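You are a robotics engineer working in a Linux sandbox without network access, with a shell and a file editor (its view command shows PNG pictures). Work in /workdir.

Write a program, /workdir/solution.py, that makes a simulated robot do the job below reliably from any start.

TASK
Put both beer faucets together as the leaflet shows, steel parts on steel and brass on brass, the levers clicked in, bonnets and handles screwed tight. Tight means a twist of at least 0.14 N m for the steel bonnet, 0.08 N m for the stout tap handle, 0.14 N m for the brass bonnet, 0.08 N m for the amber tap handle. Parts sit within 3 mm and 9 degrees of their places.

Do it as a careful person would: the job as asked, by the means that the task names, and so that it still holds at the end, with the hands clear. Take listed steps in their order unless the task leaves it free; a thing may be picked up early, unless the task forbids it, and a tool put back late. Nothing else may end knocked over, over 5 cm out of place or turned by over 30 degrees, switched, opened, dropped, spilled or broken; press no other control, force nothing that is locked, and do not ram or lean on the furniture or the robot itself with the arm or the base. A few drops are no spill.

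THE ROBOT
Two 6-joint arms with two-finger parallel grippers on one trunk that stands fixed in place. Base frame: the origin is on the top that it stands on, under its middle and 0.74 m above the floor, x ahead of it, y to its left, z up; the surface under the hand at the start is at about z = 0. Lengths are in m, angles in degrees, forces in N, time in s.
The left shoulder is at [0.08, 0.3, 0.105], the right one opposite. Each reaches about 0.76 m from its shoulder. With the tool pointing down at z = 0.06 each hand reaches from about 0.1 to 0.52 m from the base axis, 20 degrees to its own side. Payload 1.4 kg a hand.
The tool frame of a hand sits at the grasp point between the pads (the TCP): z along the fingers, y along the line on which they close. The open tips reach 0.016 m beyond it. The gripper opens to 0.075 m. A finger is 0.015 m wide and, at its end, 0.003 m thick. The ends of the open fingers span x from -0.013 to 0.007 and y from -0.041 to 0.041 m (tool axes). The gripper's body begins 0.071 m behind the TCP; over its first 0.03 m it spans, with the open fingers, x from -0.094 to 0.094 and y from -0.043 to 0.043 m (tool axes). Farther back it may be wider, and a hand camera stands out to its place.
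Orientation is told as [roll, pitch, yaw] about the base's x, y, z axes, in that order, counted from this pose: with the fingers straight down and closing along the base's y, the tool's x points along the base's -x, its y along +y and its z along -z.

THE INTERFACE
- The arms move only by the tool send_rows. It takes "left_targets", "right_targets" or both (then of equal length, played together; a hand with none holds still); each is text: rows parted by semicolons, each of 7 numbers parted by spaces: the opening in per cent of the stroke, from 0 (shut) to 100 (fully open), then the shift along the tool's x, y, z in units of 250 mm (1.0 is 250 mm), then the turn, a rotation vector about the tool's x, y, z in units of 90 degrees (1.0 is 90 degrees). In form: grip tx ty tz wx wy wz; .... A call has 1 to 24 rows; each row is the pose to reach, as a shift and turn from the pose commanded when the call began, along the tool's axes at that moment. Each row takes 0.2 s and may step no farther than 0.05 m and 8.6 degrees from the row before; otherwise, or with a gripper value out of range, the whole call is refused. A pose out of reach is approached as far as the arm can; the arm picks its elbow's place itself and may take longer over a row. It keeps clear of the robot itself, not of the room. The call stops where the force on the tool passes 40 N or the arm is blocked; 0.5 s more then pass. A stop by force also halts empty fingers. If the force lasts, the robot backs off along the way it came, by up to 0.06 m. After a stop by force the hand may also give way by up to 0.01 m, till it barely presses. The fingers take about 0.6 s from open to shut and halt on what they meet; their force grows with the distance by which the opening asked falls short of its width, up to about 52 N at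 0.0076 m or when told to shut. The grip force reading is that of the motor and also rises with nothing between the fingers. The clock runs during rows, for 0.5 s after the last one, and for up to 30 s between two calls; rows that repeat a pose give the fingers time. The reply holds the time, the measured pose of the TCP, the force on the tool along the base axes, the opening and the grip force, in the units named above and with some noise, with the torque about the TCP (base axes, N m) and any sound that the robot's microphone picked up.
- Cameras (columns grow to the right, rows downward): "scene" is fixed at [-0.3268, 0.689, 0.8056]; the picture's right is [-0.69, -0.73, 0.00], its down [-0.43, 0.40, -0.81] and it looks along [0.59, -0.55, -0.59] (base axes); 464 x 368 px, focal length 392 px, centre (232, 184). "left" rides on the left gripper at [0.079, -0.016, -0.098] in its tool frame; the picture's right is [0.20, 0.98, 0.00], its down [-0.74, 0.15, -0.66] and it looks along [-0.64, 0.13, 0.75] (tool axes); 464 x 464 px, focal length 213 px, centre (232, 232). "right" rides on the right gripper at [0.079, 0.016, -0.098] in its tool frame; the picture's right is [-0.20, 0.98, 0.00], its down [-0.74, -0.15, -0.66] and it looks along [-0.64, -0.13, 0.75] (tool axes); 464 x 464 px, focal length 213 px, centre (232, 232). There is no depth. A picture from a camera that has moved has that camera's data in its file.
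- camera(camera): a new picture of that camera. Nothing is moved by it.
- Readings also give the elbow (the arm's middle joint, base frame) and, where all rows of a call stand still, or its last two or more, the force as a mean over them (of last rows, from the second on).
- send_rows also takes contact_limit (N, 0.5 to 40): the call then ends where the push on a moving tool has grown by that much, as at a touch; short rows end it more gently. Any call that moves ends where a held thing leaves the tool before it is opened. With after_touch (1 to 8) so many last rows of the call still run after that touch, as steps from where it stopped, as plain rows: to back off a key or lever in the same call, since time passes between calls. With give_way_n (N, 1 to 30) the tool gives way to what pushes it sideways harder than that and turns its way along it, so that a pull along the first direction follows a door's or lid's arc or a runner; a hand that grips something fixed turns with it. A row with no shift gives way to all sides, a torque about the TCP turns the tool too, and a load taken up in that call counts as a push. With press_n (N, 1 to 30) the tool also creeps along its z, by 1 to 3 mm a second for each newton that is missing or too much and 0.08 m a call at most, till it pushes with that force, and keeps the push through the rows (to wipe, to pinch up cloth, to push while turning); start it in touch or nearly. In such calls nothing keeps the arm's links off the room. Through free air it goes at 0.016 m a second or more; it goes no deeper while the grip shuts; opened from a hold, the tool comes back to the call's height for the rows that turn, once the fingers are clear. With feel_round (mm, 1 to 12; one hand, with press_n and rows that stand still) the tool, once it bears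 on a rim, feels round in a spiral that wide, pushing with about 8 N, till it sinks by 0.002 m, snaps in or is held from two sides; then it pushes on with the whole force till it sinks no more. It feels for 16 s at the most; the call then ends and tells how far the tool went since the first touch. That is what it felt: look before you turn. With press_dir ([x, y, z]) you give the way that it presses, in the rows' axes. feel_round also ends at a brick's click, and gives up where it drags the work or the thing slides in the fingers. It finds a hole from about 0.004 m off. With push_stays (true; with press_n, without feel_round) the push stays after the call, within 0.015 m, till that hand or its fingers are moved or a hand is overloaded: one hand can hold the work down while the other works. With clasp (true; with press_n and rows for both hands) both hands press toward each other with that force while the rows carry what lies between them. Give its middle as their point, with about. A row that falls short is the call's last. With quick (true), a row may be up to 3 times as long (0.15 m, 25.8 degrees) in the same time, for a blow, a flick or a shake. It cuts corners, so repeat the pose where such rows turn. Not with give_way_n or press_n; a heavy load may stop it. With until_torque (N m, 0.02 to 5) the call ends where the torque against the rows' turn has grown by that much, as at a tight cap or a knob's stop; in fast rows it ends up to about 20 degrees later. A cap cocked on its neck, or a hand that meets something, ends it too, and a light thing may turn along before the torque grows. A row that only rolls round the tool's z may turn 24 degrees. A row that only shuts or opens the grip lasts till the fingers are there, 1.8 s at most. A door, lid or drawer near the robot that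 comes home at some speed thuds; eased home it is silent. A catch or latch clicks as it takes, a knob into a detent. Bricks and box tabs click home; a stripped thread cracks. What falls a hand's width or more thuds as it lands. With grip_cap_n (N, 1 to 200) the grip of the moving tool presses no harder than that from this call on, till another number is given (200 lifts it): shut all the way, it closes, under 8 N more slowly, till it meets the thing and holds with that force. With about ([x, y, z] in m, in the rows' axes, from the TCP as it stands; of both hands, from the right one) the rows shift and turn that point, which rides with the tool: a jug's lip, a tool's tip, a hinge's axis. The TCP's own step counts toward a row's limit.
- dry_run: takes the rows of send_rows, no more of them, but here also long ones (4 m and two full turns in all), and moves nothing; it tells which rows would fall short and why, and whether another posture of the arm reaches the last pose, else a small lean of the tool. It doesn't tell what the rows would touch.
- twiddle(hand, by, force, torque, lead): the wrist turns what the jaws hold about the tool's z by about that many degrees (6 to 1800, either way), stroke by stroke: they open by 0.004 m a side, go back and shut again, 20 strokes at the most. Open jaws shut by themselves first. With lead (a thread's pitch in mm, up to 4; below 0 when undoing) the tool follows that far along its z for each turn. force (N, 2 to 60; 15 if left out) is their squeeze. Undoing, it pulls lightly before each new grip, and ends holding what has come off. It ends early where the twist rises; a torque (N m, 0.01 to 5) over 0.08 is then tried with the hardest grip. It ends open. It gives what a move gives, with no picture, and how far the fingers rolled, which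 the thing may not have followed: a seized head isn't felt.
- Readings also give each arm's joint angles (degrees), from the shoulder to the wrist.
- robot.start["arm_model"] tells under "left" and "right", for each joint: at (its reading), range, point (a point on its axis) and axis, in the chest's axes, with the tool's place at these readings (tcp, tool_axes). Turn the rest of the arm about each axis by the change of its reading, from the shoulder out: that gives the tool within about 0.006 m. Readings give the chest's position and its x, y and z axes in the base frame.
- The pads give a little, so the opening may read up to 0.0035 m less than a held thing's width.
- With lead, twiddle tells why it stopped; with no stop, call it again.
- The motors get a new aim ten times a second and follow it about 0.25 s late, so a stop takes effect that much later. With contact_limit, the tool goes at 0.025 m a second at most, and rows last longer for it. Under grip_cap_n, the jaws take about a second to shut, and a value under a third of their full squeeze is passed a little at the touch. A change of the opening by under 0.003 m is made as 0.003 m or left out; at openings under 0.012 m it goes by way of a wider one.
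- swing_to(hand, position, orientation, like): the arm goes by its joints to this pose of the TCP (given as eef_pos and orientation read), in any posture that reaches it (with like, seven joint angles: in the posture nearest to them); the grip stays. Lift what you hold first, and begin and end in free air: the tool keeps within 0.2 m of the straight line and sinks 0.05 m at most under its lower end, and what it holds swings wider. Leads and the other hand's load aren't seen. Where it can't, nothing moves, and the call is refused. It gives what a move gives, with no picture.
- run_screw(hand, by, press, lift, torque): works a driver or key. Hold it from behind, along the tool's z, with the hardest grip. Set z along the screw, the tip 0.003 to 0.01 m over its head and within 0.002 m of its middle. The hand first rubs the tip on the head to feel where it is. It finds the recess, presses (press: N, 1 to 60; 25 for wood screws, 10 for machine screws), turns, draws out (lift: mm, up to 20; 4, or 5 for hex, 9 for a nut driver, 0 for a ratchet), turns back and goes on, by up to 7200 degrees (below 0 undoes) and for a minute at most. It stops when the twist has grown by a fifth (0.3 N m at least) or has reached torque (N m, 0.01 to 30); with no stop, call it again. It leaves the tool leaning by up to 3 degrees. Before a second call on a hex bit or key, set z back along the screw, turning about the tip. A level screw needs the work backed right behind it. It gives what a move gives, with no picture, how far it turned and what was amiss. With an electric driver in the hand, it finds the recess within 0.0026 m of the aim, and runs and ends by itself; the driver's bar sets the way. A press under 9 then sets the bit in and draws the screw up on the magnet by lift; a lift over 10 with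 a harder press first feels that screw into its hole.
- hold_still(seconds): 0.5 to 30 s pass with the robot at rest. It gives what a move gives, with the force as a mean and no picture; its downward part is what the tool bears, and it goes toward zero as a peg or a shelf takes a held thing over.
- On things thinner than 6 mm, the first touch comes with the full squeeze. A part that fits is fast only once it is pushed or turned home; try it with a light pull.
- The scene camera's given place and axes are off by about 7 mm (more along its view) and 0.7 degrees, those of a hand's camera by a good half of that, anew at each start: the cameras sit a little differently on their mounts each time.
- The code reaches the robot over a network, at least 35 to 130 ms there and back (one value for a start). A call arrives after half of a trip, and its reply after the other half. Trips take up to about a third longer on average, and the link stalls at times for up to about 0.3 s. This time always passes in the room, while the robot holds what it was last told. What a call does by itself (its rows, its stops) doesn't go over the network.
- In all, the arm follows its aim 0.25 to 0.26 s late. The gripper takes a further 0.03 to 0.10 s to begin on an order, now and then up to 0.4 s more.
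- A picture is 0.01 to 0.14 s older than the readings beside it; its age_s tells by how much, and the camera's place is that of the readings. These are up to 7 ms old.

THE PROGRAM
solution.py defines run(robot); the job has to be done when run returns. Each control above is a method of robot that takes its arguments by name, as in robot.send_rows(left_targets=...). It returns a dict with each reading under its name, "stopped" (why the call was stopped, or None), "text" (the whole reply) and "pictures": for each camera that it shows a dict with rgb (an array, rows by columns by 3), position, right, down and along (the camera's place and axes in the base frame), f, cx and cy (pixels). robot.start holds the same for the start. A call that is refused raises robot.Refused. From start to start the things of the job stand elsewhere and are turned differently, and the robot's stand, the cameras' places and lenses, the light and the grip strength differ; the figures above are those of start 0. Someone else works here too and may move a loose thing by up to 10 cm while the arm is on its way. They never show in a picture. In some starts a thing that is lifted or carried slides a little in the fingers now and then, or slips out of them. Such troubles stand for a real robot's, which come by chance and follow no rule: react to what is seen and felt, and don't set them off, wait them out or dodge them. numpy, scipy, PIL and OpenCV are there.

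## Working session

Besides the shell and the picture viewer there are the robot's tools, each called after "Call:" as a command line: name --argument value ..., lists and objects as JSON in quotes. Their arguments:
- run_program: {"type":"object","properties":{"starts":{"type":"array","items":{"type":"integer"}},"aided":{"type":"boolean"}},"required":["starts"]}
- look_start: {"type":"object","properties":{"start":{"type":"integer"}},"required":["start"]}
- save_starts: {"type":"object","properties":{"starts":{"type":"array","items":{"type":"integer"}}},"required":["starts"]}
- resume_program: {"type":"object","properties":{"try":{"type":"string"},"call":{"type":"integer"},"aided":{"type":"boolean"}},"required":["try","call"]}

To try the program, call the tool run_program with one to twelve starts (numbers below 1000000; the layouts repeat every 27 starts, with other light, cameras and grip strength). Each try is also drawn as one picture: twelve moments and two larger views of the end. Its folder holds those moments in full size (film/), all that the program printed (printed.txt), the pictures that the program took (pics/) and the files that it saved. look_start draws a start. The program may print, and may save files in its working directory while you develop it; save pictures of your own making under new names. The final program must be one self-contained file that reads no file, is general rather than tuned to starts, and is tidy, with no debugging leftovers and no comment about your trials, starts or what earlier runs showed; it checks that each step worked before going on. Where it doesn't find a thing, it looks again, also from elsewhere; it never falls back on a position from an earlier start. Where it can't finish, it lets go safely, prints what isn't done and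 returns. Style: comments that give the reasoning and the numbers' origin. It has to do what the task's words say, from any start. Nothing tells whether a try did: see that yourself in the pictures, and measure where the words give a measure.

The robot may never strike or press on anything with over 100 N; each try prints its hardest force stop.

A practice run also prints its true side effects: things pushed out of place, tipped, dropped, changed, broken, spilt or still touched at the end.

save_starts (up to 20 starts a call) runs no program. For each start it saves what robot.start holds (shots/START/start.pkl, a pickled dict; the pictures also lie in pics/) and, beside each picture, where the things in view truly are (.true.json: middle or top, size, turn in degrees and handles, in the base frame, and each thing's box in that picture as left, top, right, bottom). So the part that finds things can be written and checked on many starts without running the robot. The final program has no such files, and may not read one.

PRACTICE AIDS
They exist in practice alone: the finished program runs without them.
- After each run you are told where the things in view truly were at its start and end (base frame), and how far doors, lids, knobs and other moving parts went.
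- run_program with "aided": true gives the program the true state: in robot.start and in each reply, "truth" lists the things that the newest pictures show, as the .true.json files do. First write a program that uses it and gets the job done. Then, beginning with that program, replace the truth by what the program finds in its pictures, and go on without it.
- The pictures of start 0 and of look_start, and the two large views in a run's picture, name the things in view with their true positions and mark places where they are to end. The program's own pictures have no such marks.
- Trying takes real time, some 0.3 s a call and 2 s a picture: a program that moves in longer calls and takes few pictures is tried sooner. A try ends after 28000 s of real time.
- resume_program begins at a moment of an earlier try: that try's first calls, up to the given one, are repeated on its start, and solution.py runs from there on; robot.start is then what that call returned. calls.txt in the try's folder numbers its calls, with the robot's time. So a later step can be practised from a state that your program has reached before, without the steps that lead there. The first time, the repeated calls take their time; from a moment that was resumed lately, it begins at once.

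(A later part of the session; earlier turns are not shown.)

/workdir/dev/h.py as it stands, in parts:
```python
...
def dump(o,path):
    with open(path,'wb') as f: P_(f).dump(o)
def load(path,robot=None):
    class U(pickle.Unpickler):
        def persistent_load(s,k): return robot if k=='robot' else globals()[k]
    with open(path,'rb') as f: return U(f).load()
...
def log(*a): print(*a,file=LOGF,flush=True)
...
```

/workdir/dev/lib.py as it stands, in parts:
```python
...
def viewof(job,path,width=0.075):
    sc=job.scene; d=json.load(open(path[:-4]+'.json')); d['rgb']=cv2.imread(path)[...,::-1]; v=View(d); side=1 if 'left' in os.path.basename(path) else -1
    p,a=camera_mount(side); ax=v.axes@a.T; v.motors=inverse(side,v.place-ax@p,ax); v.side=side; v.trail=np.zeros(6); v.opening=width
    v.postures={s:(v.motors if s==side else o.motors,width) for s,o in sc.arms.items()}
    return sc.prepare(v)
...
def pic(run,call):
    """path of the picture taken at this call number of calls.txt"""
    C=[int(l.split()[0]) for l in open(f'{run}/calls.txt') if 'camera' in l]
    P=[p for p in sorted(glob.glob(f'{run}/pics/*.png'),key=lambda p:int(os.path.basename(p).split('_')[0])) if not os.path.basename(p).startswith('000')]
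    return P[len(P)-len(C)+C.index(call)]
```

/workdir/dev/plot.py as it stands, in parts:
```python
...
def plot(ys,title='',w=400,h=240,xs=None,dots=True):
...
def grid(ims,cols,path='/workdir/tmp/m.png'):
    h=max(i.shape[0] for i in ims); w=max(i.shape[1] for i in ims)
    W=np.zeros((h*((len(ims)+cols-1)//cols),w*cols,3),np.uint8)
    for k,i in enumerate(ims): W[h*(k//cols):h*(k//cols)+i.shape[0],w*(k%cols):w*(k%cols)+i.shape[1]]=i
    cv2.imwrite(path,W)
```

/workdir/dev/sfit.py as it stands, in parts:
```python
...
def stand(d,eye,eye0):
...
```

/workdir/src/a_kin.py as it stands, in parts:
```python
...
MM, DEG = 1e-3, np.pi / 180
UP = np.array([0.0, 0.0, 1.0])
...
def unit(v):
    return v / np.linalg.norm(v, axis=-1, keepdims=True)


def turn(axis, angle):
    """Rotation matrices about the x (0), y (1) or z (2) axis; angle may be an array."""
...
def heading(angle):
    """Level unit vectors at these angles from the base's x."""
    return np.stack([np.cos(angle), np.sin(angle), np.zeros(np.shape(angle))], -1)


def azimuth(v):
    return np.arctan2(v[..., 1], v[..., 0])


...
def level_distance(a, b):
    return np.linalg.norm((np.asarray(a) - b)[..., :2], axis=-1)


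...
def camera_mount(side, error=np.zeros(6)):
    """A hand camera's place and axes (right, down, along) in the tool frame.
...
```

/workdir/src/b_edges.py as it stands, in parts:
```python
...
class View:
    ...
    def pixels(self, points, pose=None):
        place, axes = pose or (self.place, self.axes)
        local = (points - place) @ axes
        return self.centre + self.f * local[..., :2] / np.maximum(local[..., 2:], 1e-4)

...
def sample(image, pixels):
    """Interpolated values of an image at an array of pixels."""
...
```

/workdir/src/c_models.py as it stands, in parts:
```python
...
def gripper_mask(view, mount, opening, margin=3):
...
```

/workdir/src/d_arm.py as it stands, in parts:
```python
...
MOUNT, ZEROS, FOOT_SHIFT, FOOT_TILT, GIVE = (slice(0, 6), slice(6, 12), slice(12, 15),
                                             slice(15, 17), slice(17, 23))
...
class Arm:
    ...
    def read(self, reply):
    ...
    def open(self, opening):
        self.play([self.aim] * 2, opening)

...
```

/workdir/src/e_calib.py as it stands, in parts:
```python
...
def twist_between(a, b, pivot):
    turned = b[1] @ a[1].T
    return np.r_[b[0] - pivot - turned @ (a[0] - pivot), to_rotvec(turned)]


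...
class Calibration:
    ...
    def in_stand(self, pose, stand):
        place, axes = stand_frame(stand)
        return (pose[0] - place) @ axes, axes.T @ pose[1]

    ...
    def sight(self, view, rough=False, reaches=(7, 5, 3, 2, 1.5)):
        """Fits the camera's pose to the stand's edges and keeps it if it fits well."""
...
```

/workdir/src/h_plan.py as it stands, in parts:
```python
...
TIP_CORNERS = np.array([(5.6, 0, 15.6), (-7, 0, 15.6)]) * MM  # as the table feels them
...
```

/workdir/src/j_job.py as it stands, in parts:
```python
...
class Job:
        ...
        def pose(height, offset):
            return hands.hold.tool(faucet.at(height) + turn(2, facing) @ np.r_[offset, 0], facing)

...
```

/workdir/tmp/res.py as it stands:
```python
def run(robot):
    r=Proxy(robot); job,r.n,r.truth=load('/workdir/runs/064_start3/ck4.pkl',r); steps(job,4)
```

View /workdir/tmp/m.png

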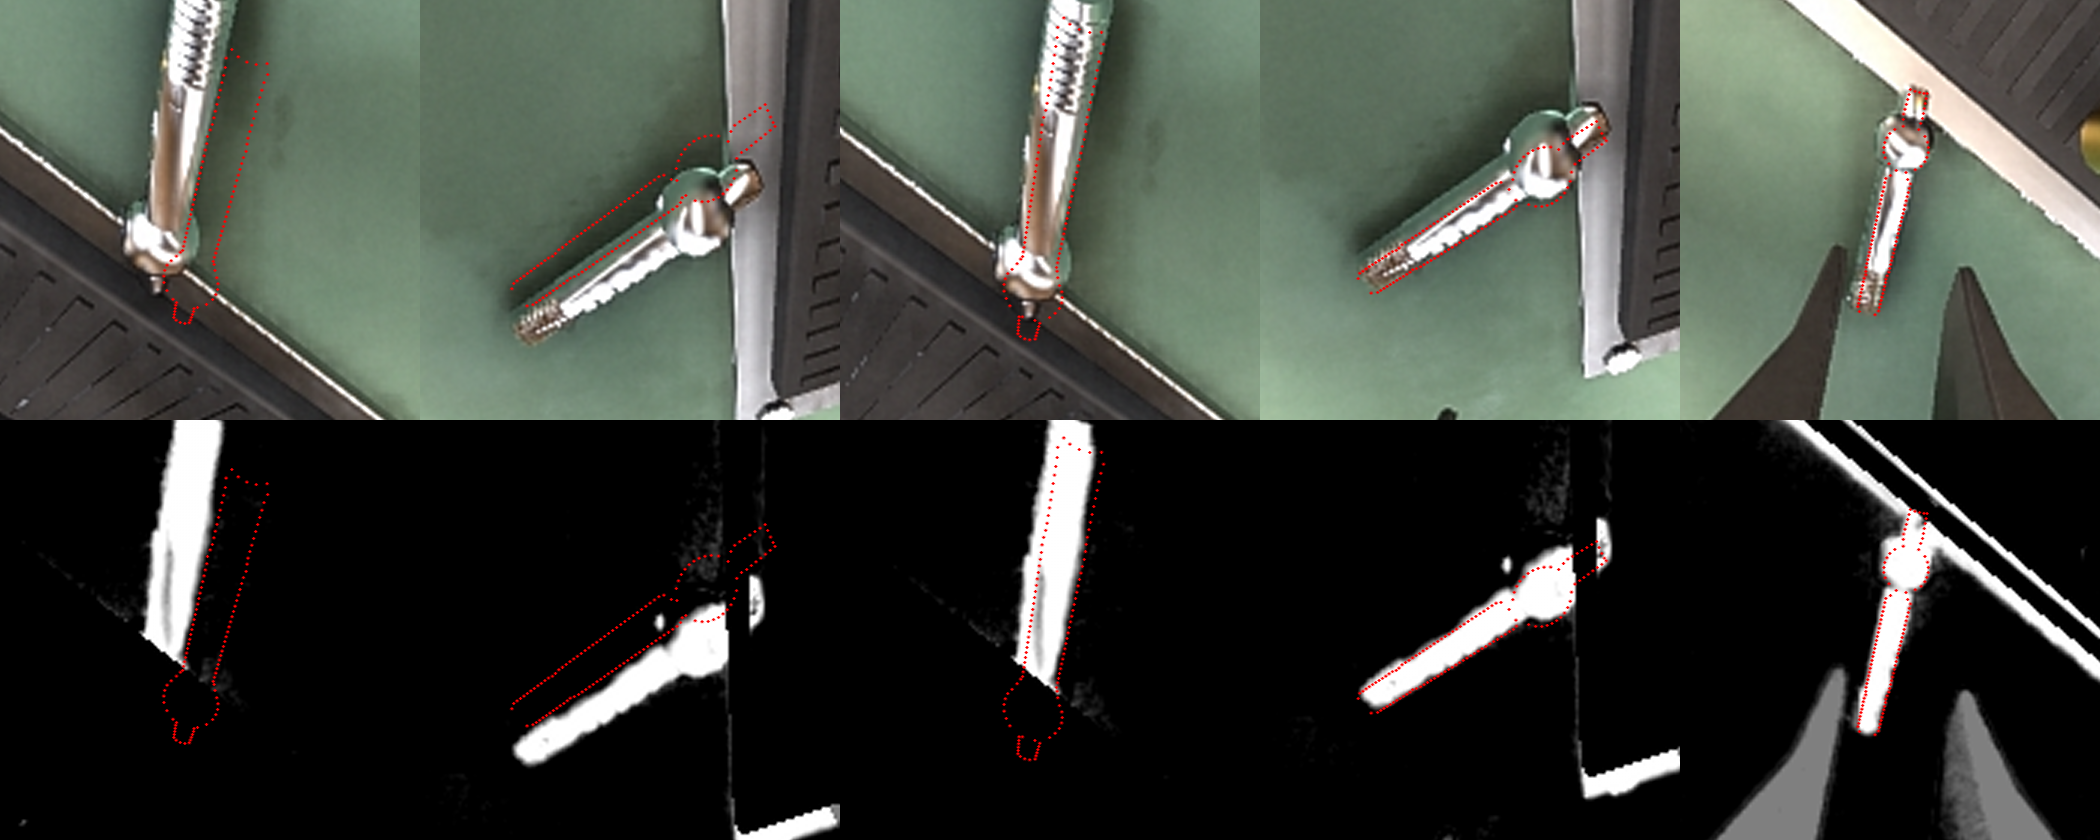

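```bash
cd /workdir; sed -n '150,166p;186,215p' runs/069_start30/log.txt | cut -c1-160; cat > tmp/a.py <<'EOF'
import sys; exec(open('/workdir/dev/lib.py').read())
R='runs/069_start30'
for m in (956,995,1084):
    job,n,truth=load(R+f'/mis{m}.pkl'); a=job.arms[-1]; f=job.faucets[1]; tcp,ax=a.pose()
    tip=tcp+ax@TIP_CORNERS.mean(0); print(m,'lean %.1f'%(np.arccos(-ax[2,2])/DEG),'facing %.0f'%(azimuth(ax[:,2])/DEG),'tip-rim in tool heading',turn(2,-azimuth(ax[:,2]))@(tip-f.rim)/MM,a.width,a.motors/DEG)
EOF
python3 tmp/a.py; cat src/e_calib.py | sed -n 20,160p
```

```text
twists [0.25 0.25] idle 0.11 right lean 22 [82.5 37.5] 
   rel (184, 37.0, 0, [0.235, 0.01, 0.132])
  done [0.235, 0.01, 0.132] 0 [-2.77 -0.8  -0.6 ]
CK 7 862
===== 7 bonnet brass call 862 t 1350.8
brass bonnet left lean 29 merit 0.89 
refit brass bonnet [ 0.47 -0.74 -0.32] [0.71 0.67]
refit brass bonnet [-1.02  0.3   0.71] [0.71 0.67 0.72]
felt 0.7 seen 1.4
refit brass bonnet [0.36 0.1  0.03] [0.72 0.67 0.72]
reached [-0.09  0.25  0.04] False False
hold [-0.05  0.   -0.85] [0.64]
  true hold [-3.17 -2.41  1.74] tilt 1/1
  true over [-3.86  0.56  0.21] tilt 0/0
sink [0. 0.] [-0.63  0.05  9.09]
sink [0. 0.] [-1.02  0.2  -2.45]
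left 970 width 30.1 
left -80 width 30.4 
   rel (285, 103.0, 0, [0.235, -0.11, 0.132])
MISHAP 1084 the right hand was stopped: stopped in row 2 (right hand): the held thing left the tool; the commanded pose is now the measured one | trace < stroke
left 970 width 30.1 
left 820 width 30.4 
left 670 width 30.4 
left 520 width 30.4 
left 370 width 30.4 
left 220 width 30.4 
left 70 width 30.4 
left -80 width 30.4 
   rel (285, 103.0, 0, [0.235, -0.11, 0.132])
twists [0.26] idle 0.11 right lean 22 [67.5 22.5] 
   rel (285, 103.0, 0, [0.235, -0.11, 0.132])
twists [0.26 0.28] idle 0.09 right lean 22 [67.5 22.5] 
   rel (285, 103.0, 0, [0.235, -0.11, 0.132])
  done [0.235, -0.11, 0.132] 0 [-3.1 -0.8 -0.6]
CK 8 1191
===== 8 collar steel call 1191 t 2044.7
steel collar left lean 22 merit 1.00 
refit steel collar [ 0.6  -1.33 -0.27] [0.98 0.96]
refit steel collar [-0.12  0.54  0.67] [0.98 0.96 0.98]
felt 0.2 seen 0.9
refit steel collar [ 0.47 -0.14  0.02] [0.97 0.96 0.98]
reached [-0.11 -0.46 -0.  ] False False
hold [-0.95 -0.   -1.08] [0.61]
  true hold [-1.94 -2.03  1.03] tilt 1/0
  true over [-3.44 -0.71  0.73] tilt 1/1
sink [0. 0.] [-0.35 -0.55 24.7 ]
sink [0. 0.] [ 0.   -0.09  9.2 ]
956 lean 17.1 facing 21 tip-rim in tool heading [-23.92   0.55   1.74] 0.0 [ 50.75 -14.03 110.73  67.78  96.94  28.76]
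995 lean 16.0 facing 44 tip-rim in tool heading [-28.36   1.55  -2.85] 0.0 [ 47.84 -15.33 112.76  66.13  89.8    3.4 ]
1084 lean 27.2 facing 31 tip-rim in tool heading [23.35  1.7   6.48] 0.0045 [ 49.1  -14.29 112.03  55.6   97.04  14.88]


def twist_between(a, b, pivot):
    turned = b[1] @ a[1].T
    return np.r_[b[0] - pivot - turned @ (a[0] - pivot), to_rotvec(turned)]


def fit_mount(side, views, start=None):
    """The camera's mount error, from the open fingers' outlines in these pictures."""
    edges = finger_edges(STROKE)
    views = [copy.copy(view) for view in views]
    for view in views:
        view.blocked = np.zeros_like(view.blocked)
    if start is None:
        steps = np.arange(-13, 13.1, 1.3) * MM
        shifts = np.stack(np.meshgrid(steps, steps, steps), -1).reshape(-1, 1, 3)
        merit = 0
        for view in views:
            normals = edges.in_picture(view, camera_mount(side))[1]
            pixels = view.pixels(edges.points - shifts, camera_mount(side))
            grey = view.rgb.mean(-1)
            step = sample(grey, pixels + 2 * normals) - sample(grey, pixels - 2 * normals)
            merit = merit + np.clip(step, -25, 25).sum(1)
        start = np.r_[shifts[merit.argmax(), 0], 0, 0, 0]

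    def model(x):
        return [(view, camera_mount(side, x), edges,
                 lambda y, view=view: view.pixels(edges.points, camera_mount(side, y)))
                for view in views]

    return fit_edges(model, ERROR_SPREAD[MOUNT], [3, 2, 1.5], start)


def find_labels(view):
    """The stand's pose that puts its two white labels on bright patches framed by dark."""
    inner = np.array([(x, y, 0) for x in (-7, 7) for y in (-24, -8, 8, 24)]) * MM
    outer = np.array([(x, y, 0) for x in (-19, 19) for y in (-24, -8, 8, 24)]
                     + [(0, -43, 0), (0, 43, 0)]) * MM
    xs, ys = np.arange(-0.1, 0.1, 3 * MM), np.arange(-0.13, 0.13, 4 * MM)
    places = np.stack(np.meshgrid(xs, ys, [0]), -1).reshape(-1, 1, 3) + STAND_GUESS * [1, 1, 0]
    grey = blurred(view.rgb.mean(-1), 1)
    best = (-np.inf, None)
    for yaw in np.arange(-24, 25, 3) * DEG:
        merit = np.inf
        for side in (-1, 1):
            bright, dark = (sample(grey, view.pixels(
                places + (points + LABEL_MIDDLE * [1, side, 1]) @ turn(2, yaw).T))
                for points in (inner, outer))
            merit = np.minimum(merit, bright.mean(1) - dark.mean(1) - dark.std(1) - bright.std(1))
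        best = max(best, (merit.max(), (*places[merit.argmax(), 0, :2], yaw)))
    return np.array(best[1])


class Calibration:
    PIVOT = np.array([0.0, 0.0, 0.1])

    def __init__(self, arms):
        self.arms = arms
        self.stand = STAND_GUESS.copy()
        self.sightings = []
        self.mounts = {}

    def in_stand(self, pose, stand):
        place, axes = stand_frame(stand)
        return (pose[0] - place) @ axes, axes.T @ pose[1]

    def joint_twists(self, view, errors):
        """How the camera moves in the stand's frame with each joint, as 6 columns."""
        poses = [self.in_stand(true_camera(view.side, view.motors + step, errors), self.stand)
                 for step in 1e-5 * np.eye(7, 6, -1)]
        return np.stack([twist_between(poses[0], pose, self.PIVOT) for pose in poses[1:]], 1) / 1e-5

    def sight(self, view, rough=False, reaches=(7, 5, 3, 2, 1.5)):
        """Fits the camera's pose to the stand's edges and keeps it if it fits well."""
        guess = self.in_stand((view.place, view.axes), find_labels(view) if rough else self.stand)

        def model(x):
            pose = nudged(guess, x, self.PIVOT)
            edges = stand_edges(pose[0])
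            return [(view, pose, edges,
                     lambda y: view.pixels(edges.points, nudged(guess, y, self.PIVOT)))]

        spread = [8 * MM] * 3 + [3 * DEG] * 3 if rough else [4 * MM] * 3 + [1 * DEG] * 3
        fit = fit_edges(model, spread, (14, 10, 10) + reaches if rough else reaches)
        good = fit.share > 0.6 and fit.count > 60
        if good:
            self.sightings.append((view, nudged(guess, fit.x, self.PIVOT), fit.information))
        return good

    def solve(self):
        """Finds the stand's pose and both arms' errors from all that was seen so far."""
        sides = (1, -1)
        weights = []
        for view, _, information in self.sightings:
            noise = self.joint_twists(view, self.arms[view.side].errors) * JOINT_NOISE
            variance = np.linalg.inv(information + np.eye(6)) + noise @ noise.T
            weights.append(np.linalg.cholesky(np.linalg.inv(variance)).T)
        spread = np.r_[STAND_SPREAD, ERROR_SPREAD, ERROR_SPREAD]
        prior = np.r_[STAND_GUESS, np.zeros(2 * len(ERROR_SPREAD))]

        def misfits(scaled):
            x = prior + scaled * spread
            errors = dict(zip(sides, x[3:].reshape(2, -1)))
            out = [scaled]
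            for side in sides:
                mine = [k for k, seen in enumerate(self.sightings) if seen[0].side == side]
                if side in self.mounts:
                    mount, weight = self.mounts[side]
                    out.append(weight @ (errors[side][MOUNT] - mount))
                if mine:
                    views = [self.sightings[k][0] for k in mine]
                    cameras = true_camera(side, np.array([view.motors for view in views]),
                                          errors[side], np.array([view.trail for view in views]))
                    for k, camera in zip(mine, zip(*cameras)):
                        out.append(weights[k] @ twist_between(
                            self.sightings[k][1], self.in_stand(camera, x[:3]), self.PIVOT))
            return np.concatenate(out)

        now = np.r_[self.stand, self.arms[1].errors, self.arms[-1].errors]
        found = least_squares(misfits, (now - prior) / spread, loss="soft_l1", f_scale=2,
                              max_nfev=12)
        x = prior + found.x * spread
        self.stand = x[:3]
        for side, errors in zip(sides, x[3:].reshape(2, -1)):
            self.arms[side].errors = errors
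        return found

    def measure_mount(self, arm, views):
        known = self.mounts.get(arm.side)
        fit = fit_mount(arm.side, views, known and known[0])
        if fit.share < 0.5:
            return False
        # All pictures show the same outline, so more of them don't beat the model's own error.
        variance = np.linalg.inv(fit.information + np.diag(ERROR_SPREAD[MOUNT]**-2))
        variance += np.diag([0.1 * MM] * 3 + [0] * 3)**2
        self.mounts[arm.side] = fit.x, np.linalg.cholesky(np.linalg.inv(variance)).T
        if known is None:
            arm.errors[MOUNT] = fit.x
        return True
```

```bash
cd /workdir
cat > tmp/a.py <<'EOF'
import sys; exec(open('/workdir/dev/lib.py').read())
ims=[]
for R in sorted(glob.glob('runs/069_*')):
    for f in ('01','00','11'):
        v,rim,seated,mat=load(f'{R}/peek{f}.pkl'); c=v.pixels(rim); z=5; half=30
        M=np.array([[z,0,z*(half-c[0])],[0,z,z*(half-c[1])]]); im=cv2.warpAffine(v.rgb,M,(2*half*z,)*2,flags=cv2.INTER_CUBIC)[...,::-1].copy()
        P=(rim+(-25.4+9)*MM*UP+6*MM*heading(np.arange(0,360,15)*DEG)); e=v.place; m=P+(e-P)*((rim[2]-P[:,2])/(e[2]-P[:,2]))[:,None]; ok=level_distance(m,rim)<7.5*MM
        px=v.pixels(P[ok]); rgb=sample(v.rgb.astype(np.float32),px); pa=sample(v.paints[...,:3].astype(np.float32),px)
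        for a in px@M[:,:2].T+M[:,2]: cv2.circle(im,tuple((a*16).astype(int)),14,(0,0,255),-1,cv2.LINE_AA,4)
        cv2.putText(im,f'{R[-2:]} {f} {seated}',(3,14),0,0.5,(0,255,255)); ims.append(im)
        print(R[-2:],f,seated,'slant %.0f d %.0f'%(np.arccos(unit(e-rim)[2])/DEG,np.linalg.norm(e-rim)/MM),ok.sum(),np.median(rgb,0),'light %.2f'%(np.log(np.median(rgb[:,1])+8)-mat[0]),pa.mean(0),'sd %.2f'%np.log(rgb[:,1]+8).std())
plot.grid(ims,6)
EOF
python3 tmp/a.py
```

```text
29 01 False slant 1 d 88 24 [184.48 136.32  47.45] light -0.03 [0. 0. 0.] sd 0.65
29 00 True slant 7 d 120 24 [140.5  131.45 115.16] light -0.17 [131.14  30.54  94.29] sd 0.29
29 11 True slant 14 d 81 17 [116.16 104.11  87.64] light -0.30 [111.81  30.99 110.71] sd 0.32
30 01 False slant 1 d 137 24 [191.18 147.23  54.73] light -0.07 [0. 0. 0.] sd 0.43
30 00 True slant 2 d 111 24 [115.86 117.41 114.1 ] light -0.26 [ 88.71   1.44 114.6 ] sd 0.38
30 11 True slant 2 d 81 24 [142.87 125.38 113.82] light -0.33 [ 96.11  14.88 111.58] sd 0.40
31 01 False slant 5 d 75 24 [115.59  77.94  21.96] light -0.73 [0. 0. 0.] sd 0.57
31 00 True slant 17 d 80 15 [84.39 81.89 76.84] light -0.59 [  0.     0.   197.19] sd 0.20
31 11 True slant 6 d 114 24 [199.53 181.5   99.91] light -0.05 [70.45 35.06 83.36] sd 0.42
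38 01 False slant 2 d 143 24 [176.11 130.41  47.89] light -0.17 [0. 0. 0.] sd 0.33
38 00 True slant 9 d 99 24 [123.62 122.78 116.59] light -0.27 [111.7   10.67 101.94] sd 0.33
38 11 True slant 6 d 83 24 [121.55 123.7  116.6 ] light -0.18 [133.48  71.77  90.17] sd 0.31
```

View /workdir/tmp/m.png

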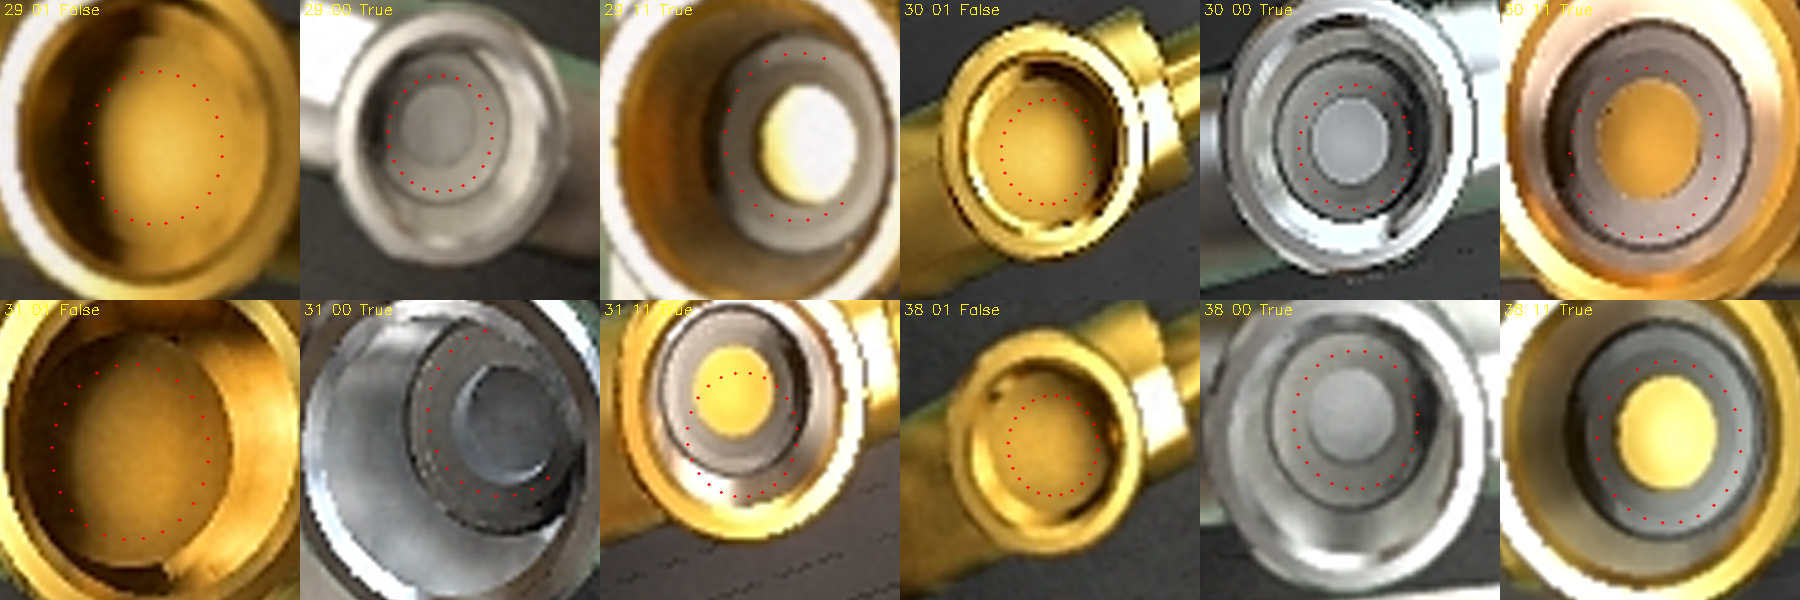

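```bash
cd /workdir; cat > dev/an17.py <<'EOF'
import sys; exec(open('/workdir/dev/lib.py').read())
R=sys.argv[1]; hi=int(sys.argv[2])
job,n,truth=load(R+'/ck0.pkl'); sc=job.scene; cal=sc.calibration
for a in sc.arms.values(): e=a.errors; print(a.name,'mount',e[:3]/MM,e[3:6]/DEG,'zeros',e[ZEROS]/DEG,'foot',e[FOOT_SHIFT]/MM,e[FOOT_TILT]/DEG,'give',e[GIVE])
print('stand',cal.stand[:2]/MM,cal.stand[2]/DEG)
C=[int(l.split()[0]) for l in open(f'{R}/calls.txt') if 'camera' in l]
for c in C:
    if c>hi: break
    f=pic(R,c)
    if 'scene' in f: continue
    v=viewof(job,f,0.075 if c<=n else 0.026); v.blocked=gripper_mask(v,camera_mount(v.side,sc.arms[v.side].errors[MOUNT]),0.075)|gripper_mask(v,camera_mount(v.side,sc.arms[v.side].errors[MOUNT]),0.02)
    try: ok=cal.sight(v,False,(10,7,5,3,2,1.5))
    except Exception as e: ok=False
    if ok:
        _,pose,info=cal.sightings[-1]; t=twist_between(pose,cal.in_stand((v.place,v.axes),cal.stand),cal.PIVOT); sd=np.sqrt(np.diag(np.linalg.inv(info+np.eye(6))))
        print(c,'L' if v.side>0 else 'R',(v.motors/DEG).round().astype(int),(t[:3]/MM).round(1),(t[3:]/DEG).round(2),'sd',(sd[:3]/MM).round(1))
dump((cal.sightings,),'tmp/sight.pkl')
EOF
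python3 dev/an17.py runs/069_start31 400
```

```text
left mount [-5.35 -1.63  5.78] [-0.14  0.03  0.15] zeros [ 2.41  2.53 -5.11 -1.13 -1.27 -2.76] foot [ -0.66  -4.59 -10.93] [-0.88 -0.5 ] give [ 0.    0.03  0.02 -0.22  0.03 -0.  ]
right mount [-2.6   1.17  0.36] [-0.03  0.38  0.02] zeros [-2.69  0.71 -0.25  1.38  0.59 -7.62] foot [ 0.65  4.6  -2.48] [-0.08 -1.42] give [-0.    0.12 -0.06 -0.05 -0.14  0.  ]
stand [283.81 -12.3 ] -2.9198764751877238
5 L [ 28 -17  97  67  67   9] [-5.5  2.2  0.1] [-0.03  1.03 -0.08] sd [0.3 0.2 0.3]
8 L [13 -1 96 77 52 21] [-1.2  1.6 -0.9] [-0.04  1.23 -0.1 ] sd [0.2 0.2 0.2]
11 L [ 13  -8 111  61  48   7] [-0.6  0.3 -0. ] [-0.07  1.04 -0.28] sd [0.3 0.1 0.2]
15 L [ 104  -41  147   49  139 -111] [-5.9 -6.6 10.1] [-0.58 -0.   -0.49] sd [0.2 0.1 0.1]
18 L [ 56   7  81  84  84 -98] [-0.8 -0.2  0.3] [-0.08  0.1  -0.06] sd [0.  0.1 0.1]
22 L [ 53 -62 157  31 102 100] [-5.1  0.1  0.8] [0.93 0.57 0.01] sd [0.2 0.2 0.2]
25 L [ 71   3  92  80 128 100] [-3.8 -5.7  2.5] [-0.27  0.09 -0.45] sd [0.2 0.2 0.1]
28 L [ 91  28  88  79 148  -8] [-6.2  3.7  1.7] [-0.05 -0.43 -0.82] sd [0.2 0.2 0.2]
32 L [-10 -22 153  51  26 109] [6.2 3.2 1.9] [-0.67  1.29 -0.35] sd [0.1 0.2 0.2]
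35 L [ 21  -2  96  83  64 108] [-2.2 -0.1  0.3] [-0.3   0.97 -0.49] sd [0.1 0.1 0.3]
38 L [ 22 -45 139  42  64  52] [-4.3  0.5  2.7] [ 0.01  0.98 -0.11] sd [0.2 0.2 0.2]
42 L [  38  -47  151   29   63 -108] [-1.8 -1.5  3.2] [ 0.26  0.53 -0.03] sd [0.1 0.1 0.1]
45 L [ 70 -22 124  41 107 -47] [-2.3 -4.5  4.9] [ 0.01  0.08 -0.  ] sd [0.2 0.2 0.1]
48 L [ 59  13  79  74  95 -34] [-1.1 -1.3  0.2] [ 0.03  0.13 -0.04] sd [0.2 0.2 0.2]
51 L [ 34 -16 113  58  59 -76] [ 0.2 -0.1  0.8] [0.08 0.69 0.19] sd [0.1 0.4 0.2]
56 R [23  3 74 83 63 18] [-0.7  0.7  0.2] [0.15 0.21 0.01] sd [0.2 0.2 0.4]
59 R [37 -5 85 74 72  0] [-0.2  0.7  0.1] [ 0.13 -0.04  0.  ] sd [0.2 0.2 0.2]
62 R [ 54  12  74  75  85 -13] [-0.3  0.6 -0.4] [-0.11 -0.06 -0.08] sd [0.2 0.1 0.2]
65 R [ 113  -35  157   33  150 -101] [-0.9  1.1 -0.3] [-0.16  0.19 -0.21] sd [0.2 0.2 0.1]
69 R [ 17 -51 163  10  54  90] [ 0.2 -0.9 -0.9] [ 0.08  0.35 -0.2 ] sd [0.2 0.2 0.1]
72 R [ 71 -22 117  54 122  94] [-0.4 -0.5 -0.4] [-0.01 -0.42 -0.11] sd [0.2 0.2 0.1]
75 R [ -9   5 122  76  32  76] [ 0.8 -0.3 -0.6] [-0.05  0.27 -0.19] sd [0.1 0.2 0.2]
79 R [  20  -32  122   63   46 -112] [-0.6  0.8 -0.1] [ 0.04 -0.06  0.11] sd [0.1 0.2 0.1]
82 R [  61    9   80   82   83 -100] [0.1 0.3 0.1] [-0.06 -0.14 -0.09] sd [0.  0.1 0.1]
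85 R [ 86 -32 128  43 119 -34] [-0.2 -0.1 -0.2] [-0.02 -0.04  0.01] sd [0.2 0.2 0.1]
88 R [ 92  22  77  84 136  16] [-0.8 -0.2  0. ] [-0.25 -0.01 -0.09] sd [0.2 0.2 0.1]
91 R [51  8 74 82 95 64] [ 0.8 -0.2  0.1] [ 0.2   0.17 -0.27] sd [0.2 0.2 0.1]
127 L [  52   12   92   55  115 -100] [-0.6 -3.1 -0.7] [-0.06  0.15 -0.1 ] sd [0.2 0.1 0.5]
222 R [64 14 78 63 91 16] [-0.7 -0.2 -0.4] [-0.34 -0.05 -0.25] sd [0.4 0.2 0.3]
238 R [64 14 78 63 92 17] [ 0.6 -0.8 -0. ] [-0.21 -0.09 -0.4 ] sd [0.4 0.2 0.2]
241 R [ 78  44  48  83 102 -36] [-0.5  0.7  0.8] [ 0.11 -0.34  0.28] sd [0.6 0.4 0.3]
253 L [-34  17  96  77  64 -84] [-2.9 -0.2  1.8] [-2.37  1.58 -0.79] sd [ 2.9 12.2  3.5]
259 L [-26  -2 107  73  73 -80] [-2.3 -1.2  0.2] [-1.37  0.98  0.35] sd [1.1 9.1 4. ]
317 L [61 18 73 70 90 -1] [-3.3 -1.6 -0.1] [ 0.14  0.34 -0.23] sd [0.4 0.2 0.3]
367 L [61 17 75 69 90 -1] [-1.8 -1.3  0.2] [0.23 0.36 0.  ] sd [0.4 0.2 0.3]
371 L [ 27 -10 123  68  78 108] [ 1.9 -4.5  1.9] [-0.3   1.09 -0.36] sd [0.7 0.3 0.4]
374 L [ 46  16  84  82  82 107] [-1.1 -4.2 -0.6] [-0.08  0.65 -0.5 ] sd [0.2 0.1 0.2]
377 L [ 81   9 109  66 129 111] [ 0.1 -4.1 -0.8] [-0.43 -0.11 -0.58] sd [0.3 0.3 0.2]
```

```bash
cd /workdir; ls; wc -l src/*; cat dev/mk.sh dev/res.sh dev/r1.py
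```

```text
__pycache__
ck
dev
pics
runs
shots
solution.py
src
start0
tmp
   153 src/a_kin.py
   192 src/b_edges.py
   238 src/c_models.py
    97 src/c_shapes.py
   425 src/d_arm.py
   158 src/e_calib.py
   378 src/f_find.py
   231 src/g_scene.py
   256 src/h_plan.py
   256 src/i_hands.py
   422 src/j_job.py
    21 src/k_run.py
  2827 total
#!/bin/bash
cd /workdir; cat src/*.py dev/h.py "$@" > solution.py
#!/bin/bash
# res.sh TRY N [extra file]: build a solution that resumes from checkpoint N of that try
cd /workdir; cat > tmp/res.py <<EOT
def run(robot):
    r=Proxy(robot); job,r.n,r.truth=load('/workdir/runs/$1/ck$2.pkl',r); steps(job,$2)
EOT
dev/mk.sh dev/r1.py tmp/res.py $3; grep "^CK $2 " runs/$1/log.txt
import traceback
STEPS=[(k,i) for k in('seat','lever','cup','bonnet','collar','handle') for i in(0,1)]
def h_hold(h,view,hold,tag='hold'):
    r=h.scene.robot; f,a=hold.part_pose(h.arm); mid=f+a*h.part.shape.length/2; t=true_of(r,h.part,mid); name=f'{r.n:04d}_{tag}'
    overlay(view,[(h.part.shape,*h.hold.part_pose(h.arm)),(h.part.shape,f,a)],name,*((120,2) if h.part.is_rod else (40,6)))
    v=copy.copy(view); v.rgb=v.rgb.astype(np.uint8); dump((v,h.part,h.hold,hold,h.arm.pose(),t),name+'.pkl')
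    if t: log('  true',tag,(mid-t['centre'])/MM,'tilt %.0f/%d'%(np.arccos(a[2])/DEG,t['tilt']))
def h_over(job,faucet):
    h=job.hands; h_hold(h,job.scene.look(h.arm),h.hold,'over')
class Halt(BaseException): pass
def h_straight(job,part,views,f,a):
    r=job.scene.robot; t=true_of(r,part,part.middle())
    for k,v in enumerate(views): overlay(v,[(part.shape,part.foot,UP),(part.shape,f,a)],f'{r.n:04d}_straight{k}',120,2)
    if t: log('  true straight',t['centre'],t['tilt'],t['yaw'])
def h_watch(h,views,hold):
    r=h.scene.robot; f,a=hold.part_pose(h.arm); mid=f+a*h.part.shape.length/2; t=true_of(r,h.part,mid); name=f'{r.n:04d}_watch'
    for k,v in enumerate(views): overlay(v,[(h.part.shape,*h.hold.part_pose(h.arm)),(h.part.shape,f,a)],name+str(k),120,2)
    vs=[v.showing(v.rgb.astype(np.uint8)) for v in views]; dump((vs,h.part,h.hold,hold,h.arm.pose(),t),name+'.pkl')
    if t: log('  true watch',(mid-t['centre'])/MM,'tilt %.0f/%d'%(np.arccos(a[2])/DEG,t['tilt']))
def h_mishap(job,trouble):
    r=job.scene.robot; log('MISHAP',r.n,trouble,'|',' < '.join(f.name for f in traceback.extract_tb(trouble.__traceback__)[::-1][:4]),''.join(job.arms[1].heard[-3:]+job.arms[-1].heard[-3:]))
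    if not isinstance(trouble,Trouble): log(traceback.format_exc()); print('EXC',repr(trouble))
    dump((job,r.n,r.truth),f'mis{r.n}.pkl'); MIS.append(r.n)
    if len(MIS)>=6 and r.n-MIS[-4]<900: raise Halt
MIS=[]
def rel(job,part):
    r=job.scene.robot; T={t['name']:t for t in r.seen}; h=T.get(TN.get(part.name,part.name)); l=T.get(part.faucet.metal+' lever')
    return h and (l and round(h['yaw']-l['yaw'])%360,h['yaw'],h['tilt'],h['centre'])
def h_twist(job,part): log('   rel',rel(job,part))
_tighten=Job.tighten
def tighten(job,part): h_twist(job,part); return _tighten(job,part)
Job.tighten=tighten
HOOKS.update(twist=h_twist,hold=h_hold,over=h_over,straight=h_straight,watch=h_watch,mishap=h_mishap)
def peek(job,arm,n):
    room=job.room; r=job.scene.robot
    for i,f in enumerate(job.faucets):
        P,E=room.viewpoints(arm,f.rim,(0.08,0.14),(0,25*DEG),20000); ok=room.in_sight(arm,P,E,f.rim+5*MM*UP); P,E=P[ok],E[ok]
        if room.visit(arm,P,unit(E-f.rim)[:,2]-np.linalg.norm(E-f.rim,axis=1)):
            v=job.scene.look(arm); v.rgb=v.rgb.astype(np.uint8); dump((v,f.rim,i<=n,job.scene.mats[arm.side]),f'peek{n}{i}.pkl')
def steps(job,first=0,last=12):
    r=job.scene.robot
    for n,(kind,i) in list(enumerate(STEPS))[first:last]:
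        f=job.faucets[i]; log('=====',n,kind,f.metal,'call',r.n,'t',r.last['time'])
        if n==max(first,6): r.camera(camera='scene')
        try:
            if not job.insist(job.fit,kind,f): log('GAVE UP'); print('GAVE UP',n); return
        except Halt: return
        except Exception: traceback.print_exc(); log(traceback.format_exc()); return
        p=job.part_for(kind,f); a=min(job.arms.values(),key=lambda a:level_distance(a.pose()[0],f.rim)); snap(a.look(),f'{r.n:04d}_done'); t=true_of(r,p,p.middle())
        if t: log('  done',t['centre'],t['tilt'],(p.middle()-t['centre'])/MM)
        if n<2: peek(job,a,n)
        dump((job,r.n,r.truth),f'ck{n+1}.pkl'); log('CK',n+1,r.n)
    if last<12: return
    for f in job.faucets: job.insist(job.finish,f)
    for a in job.arms.values(): job.room.park(a)
    log('END',r.n,r.last['time'])
def run(robot):
    job=Job(Proxy(robot)); job.look_over(); job.scene.calibration.sightings=[]; r=job.scene.robot
    dump((job,r.n,r.truth),'ck0.pkl'); log('CK',0,r.n,[p.name for p in job.scene.parts if p.foot is None]); steps(job)
```

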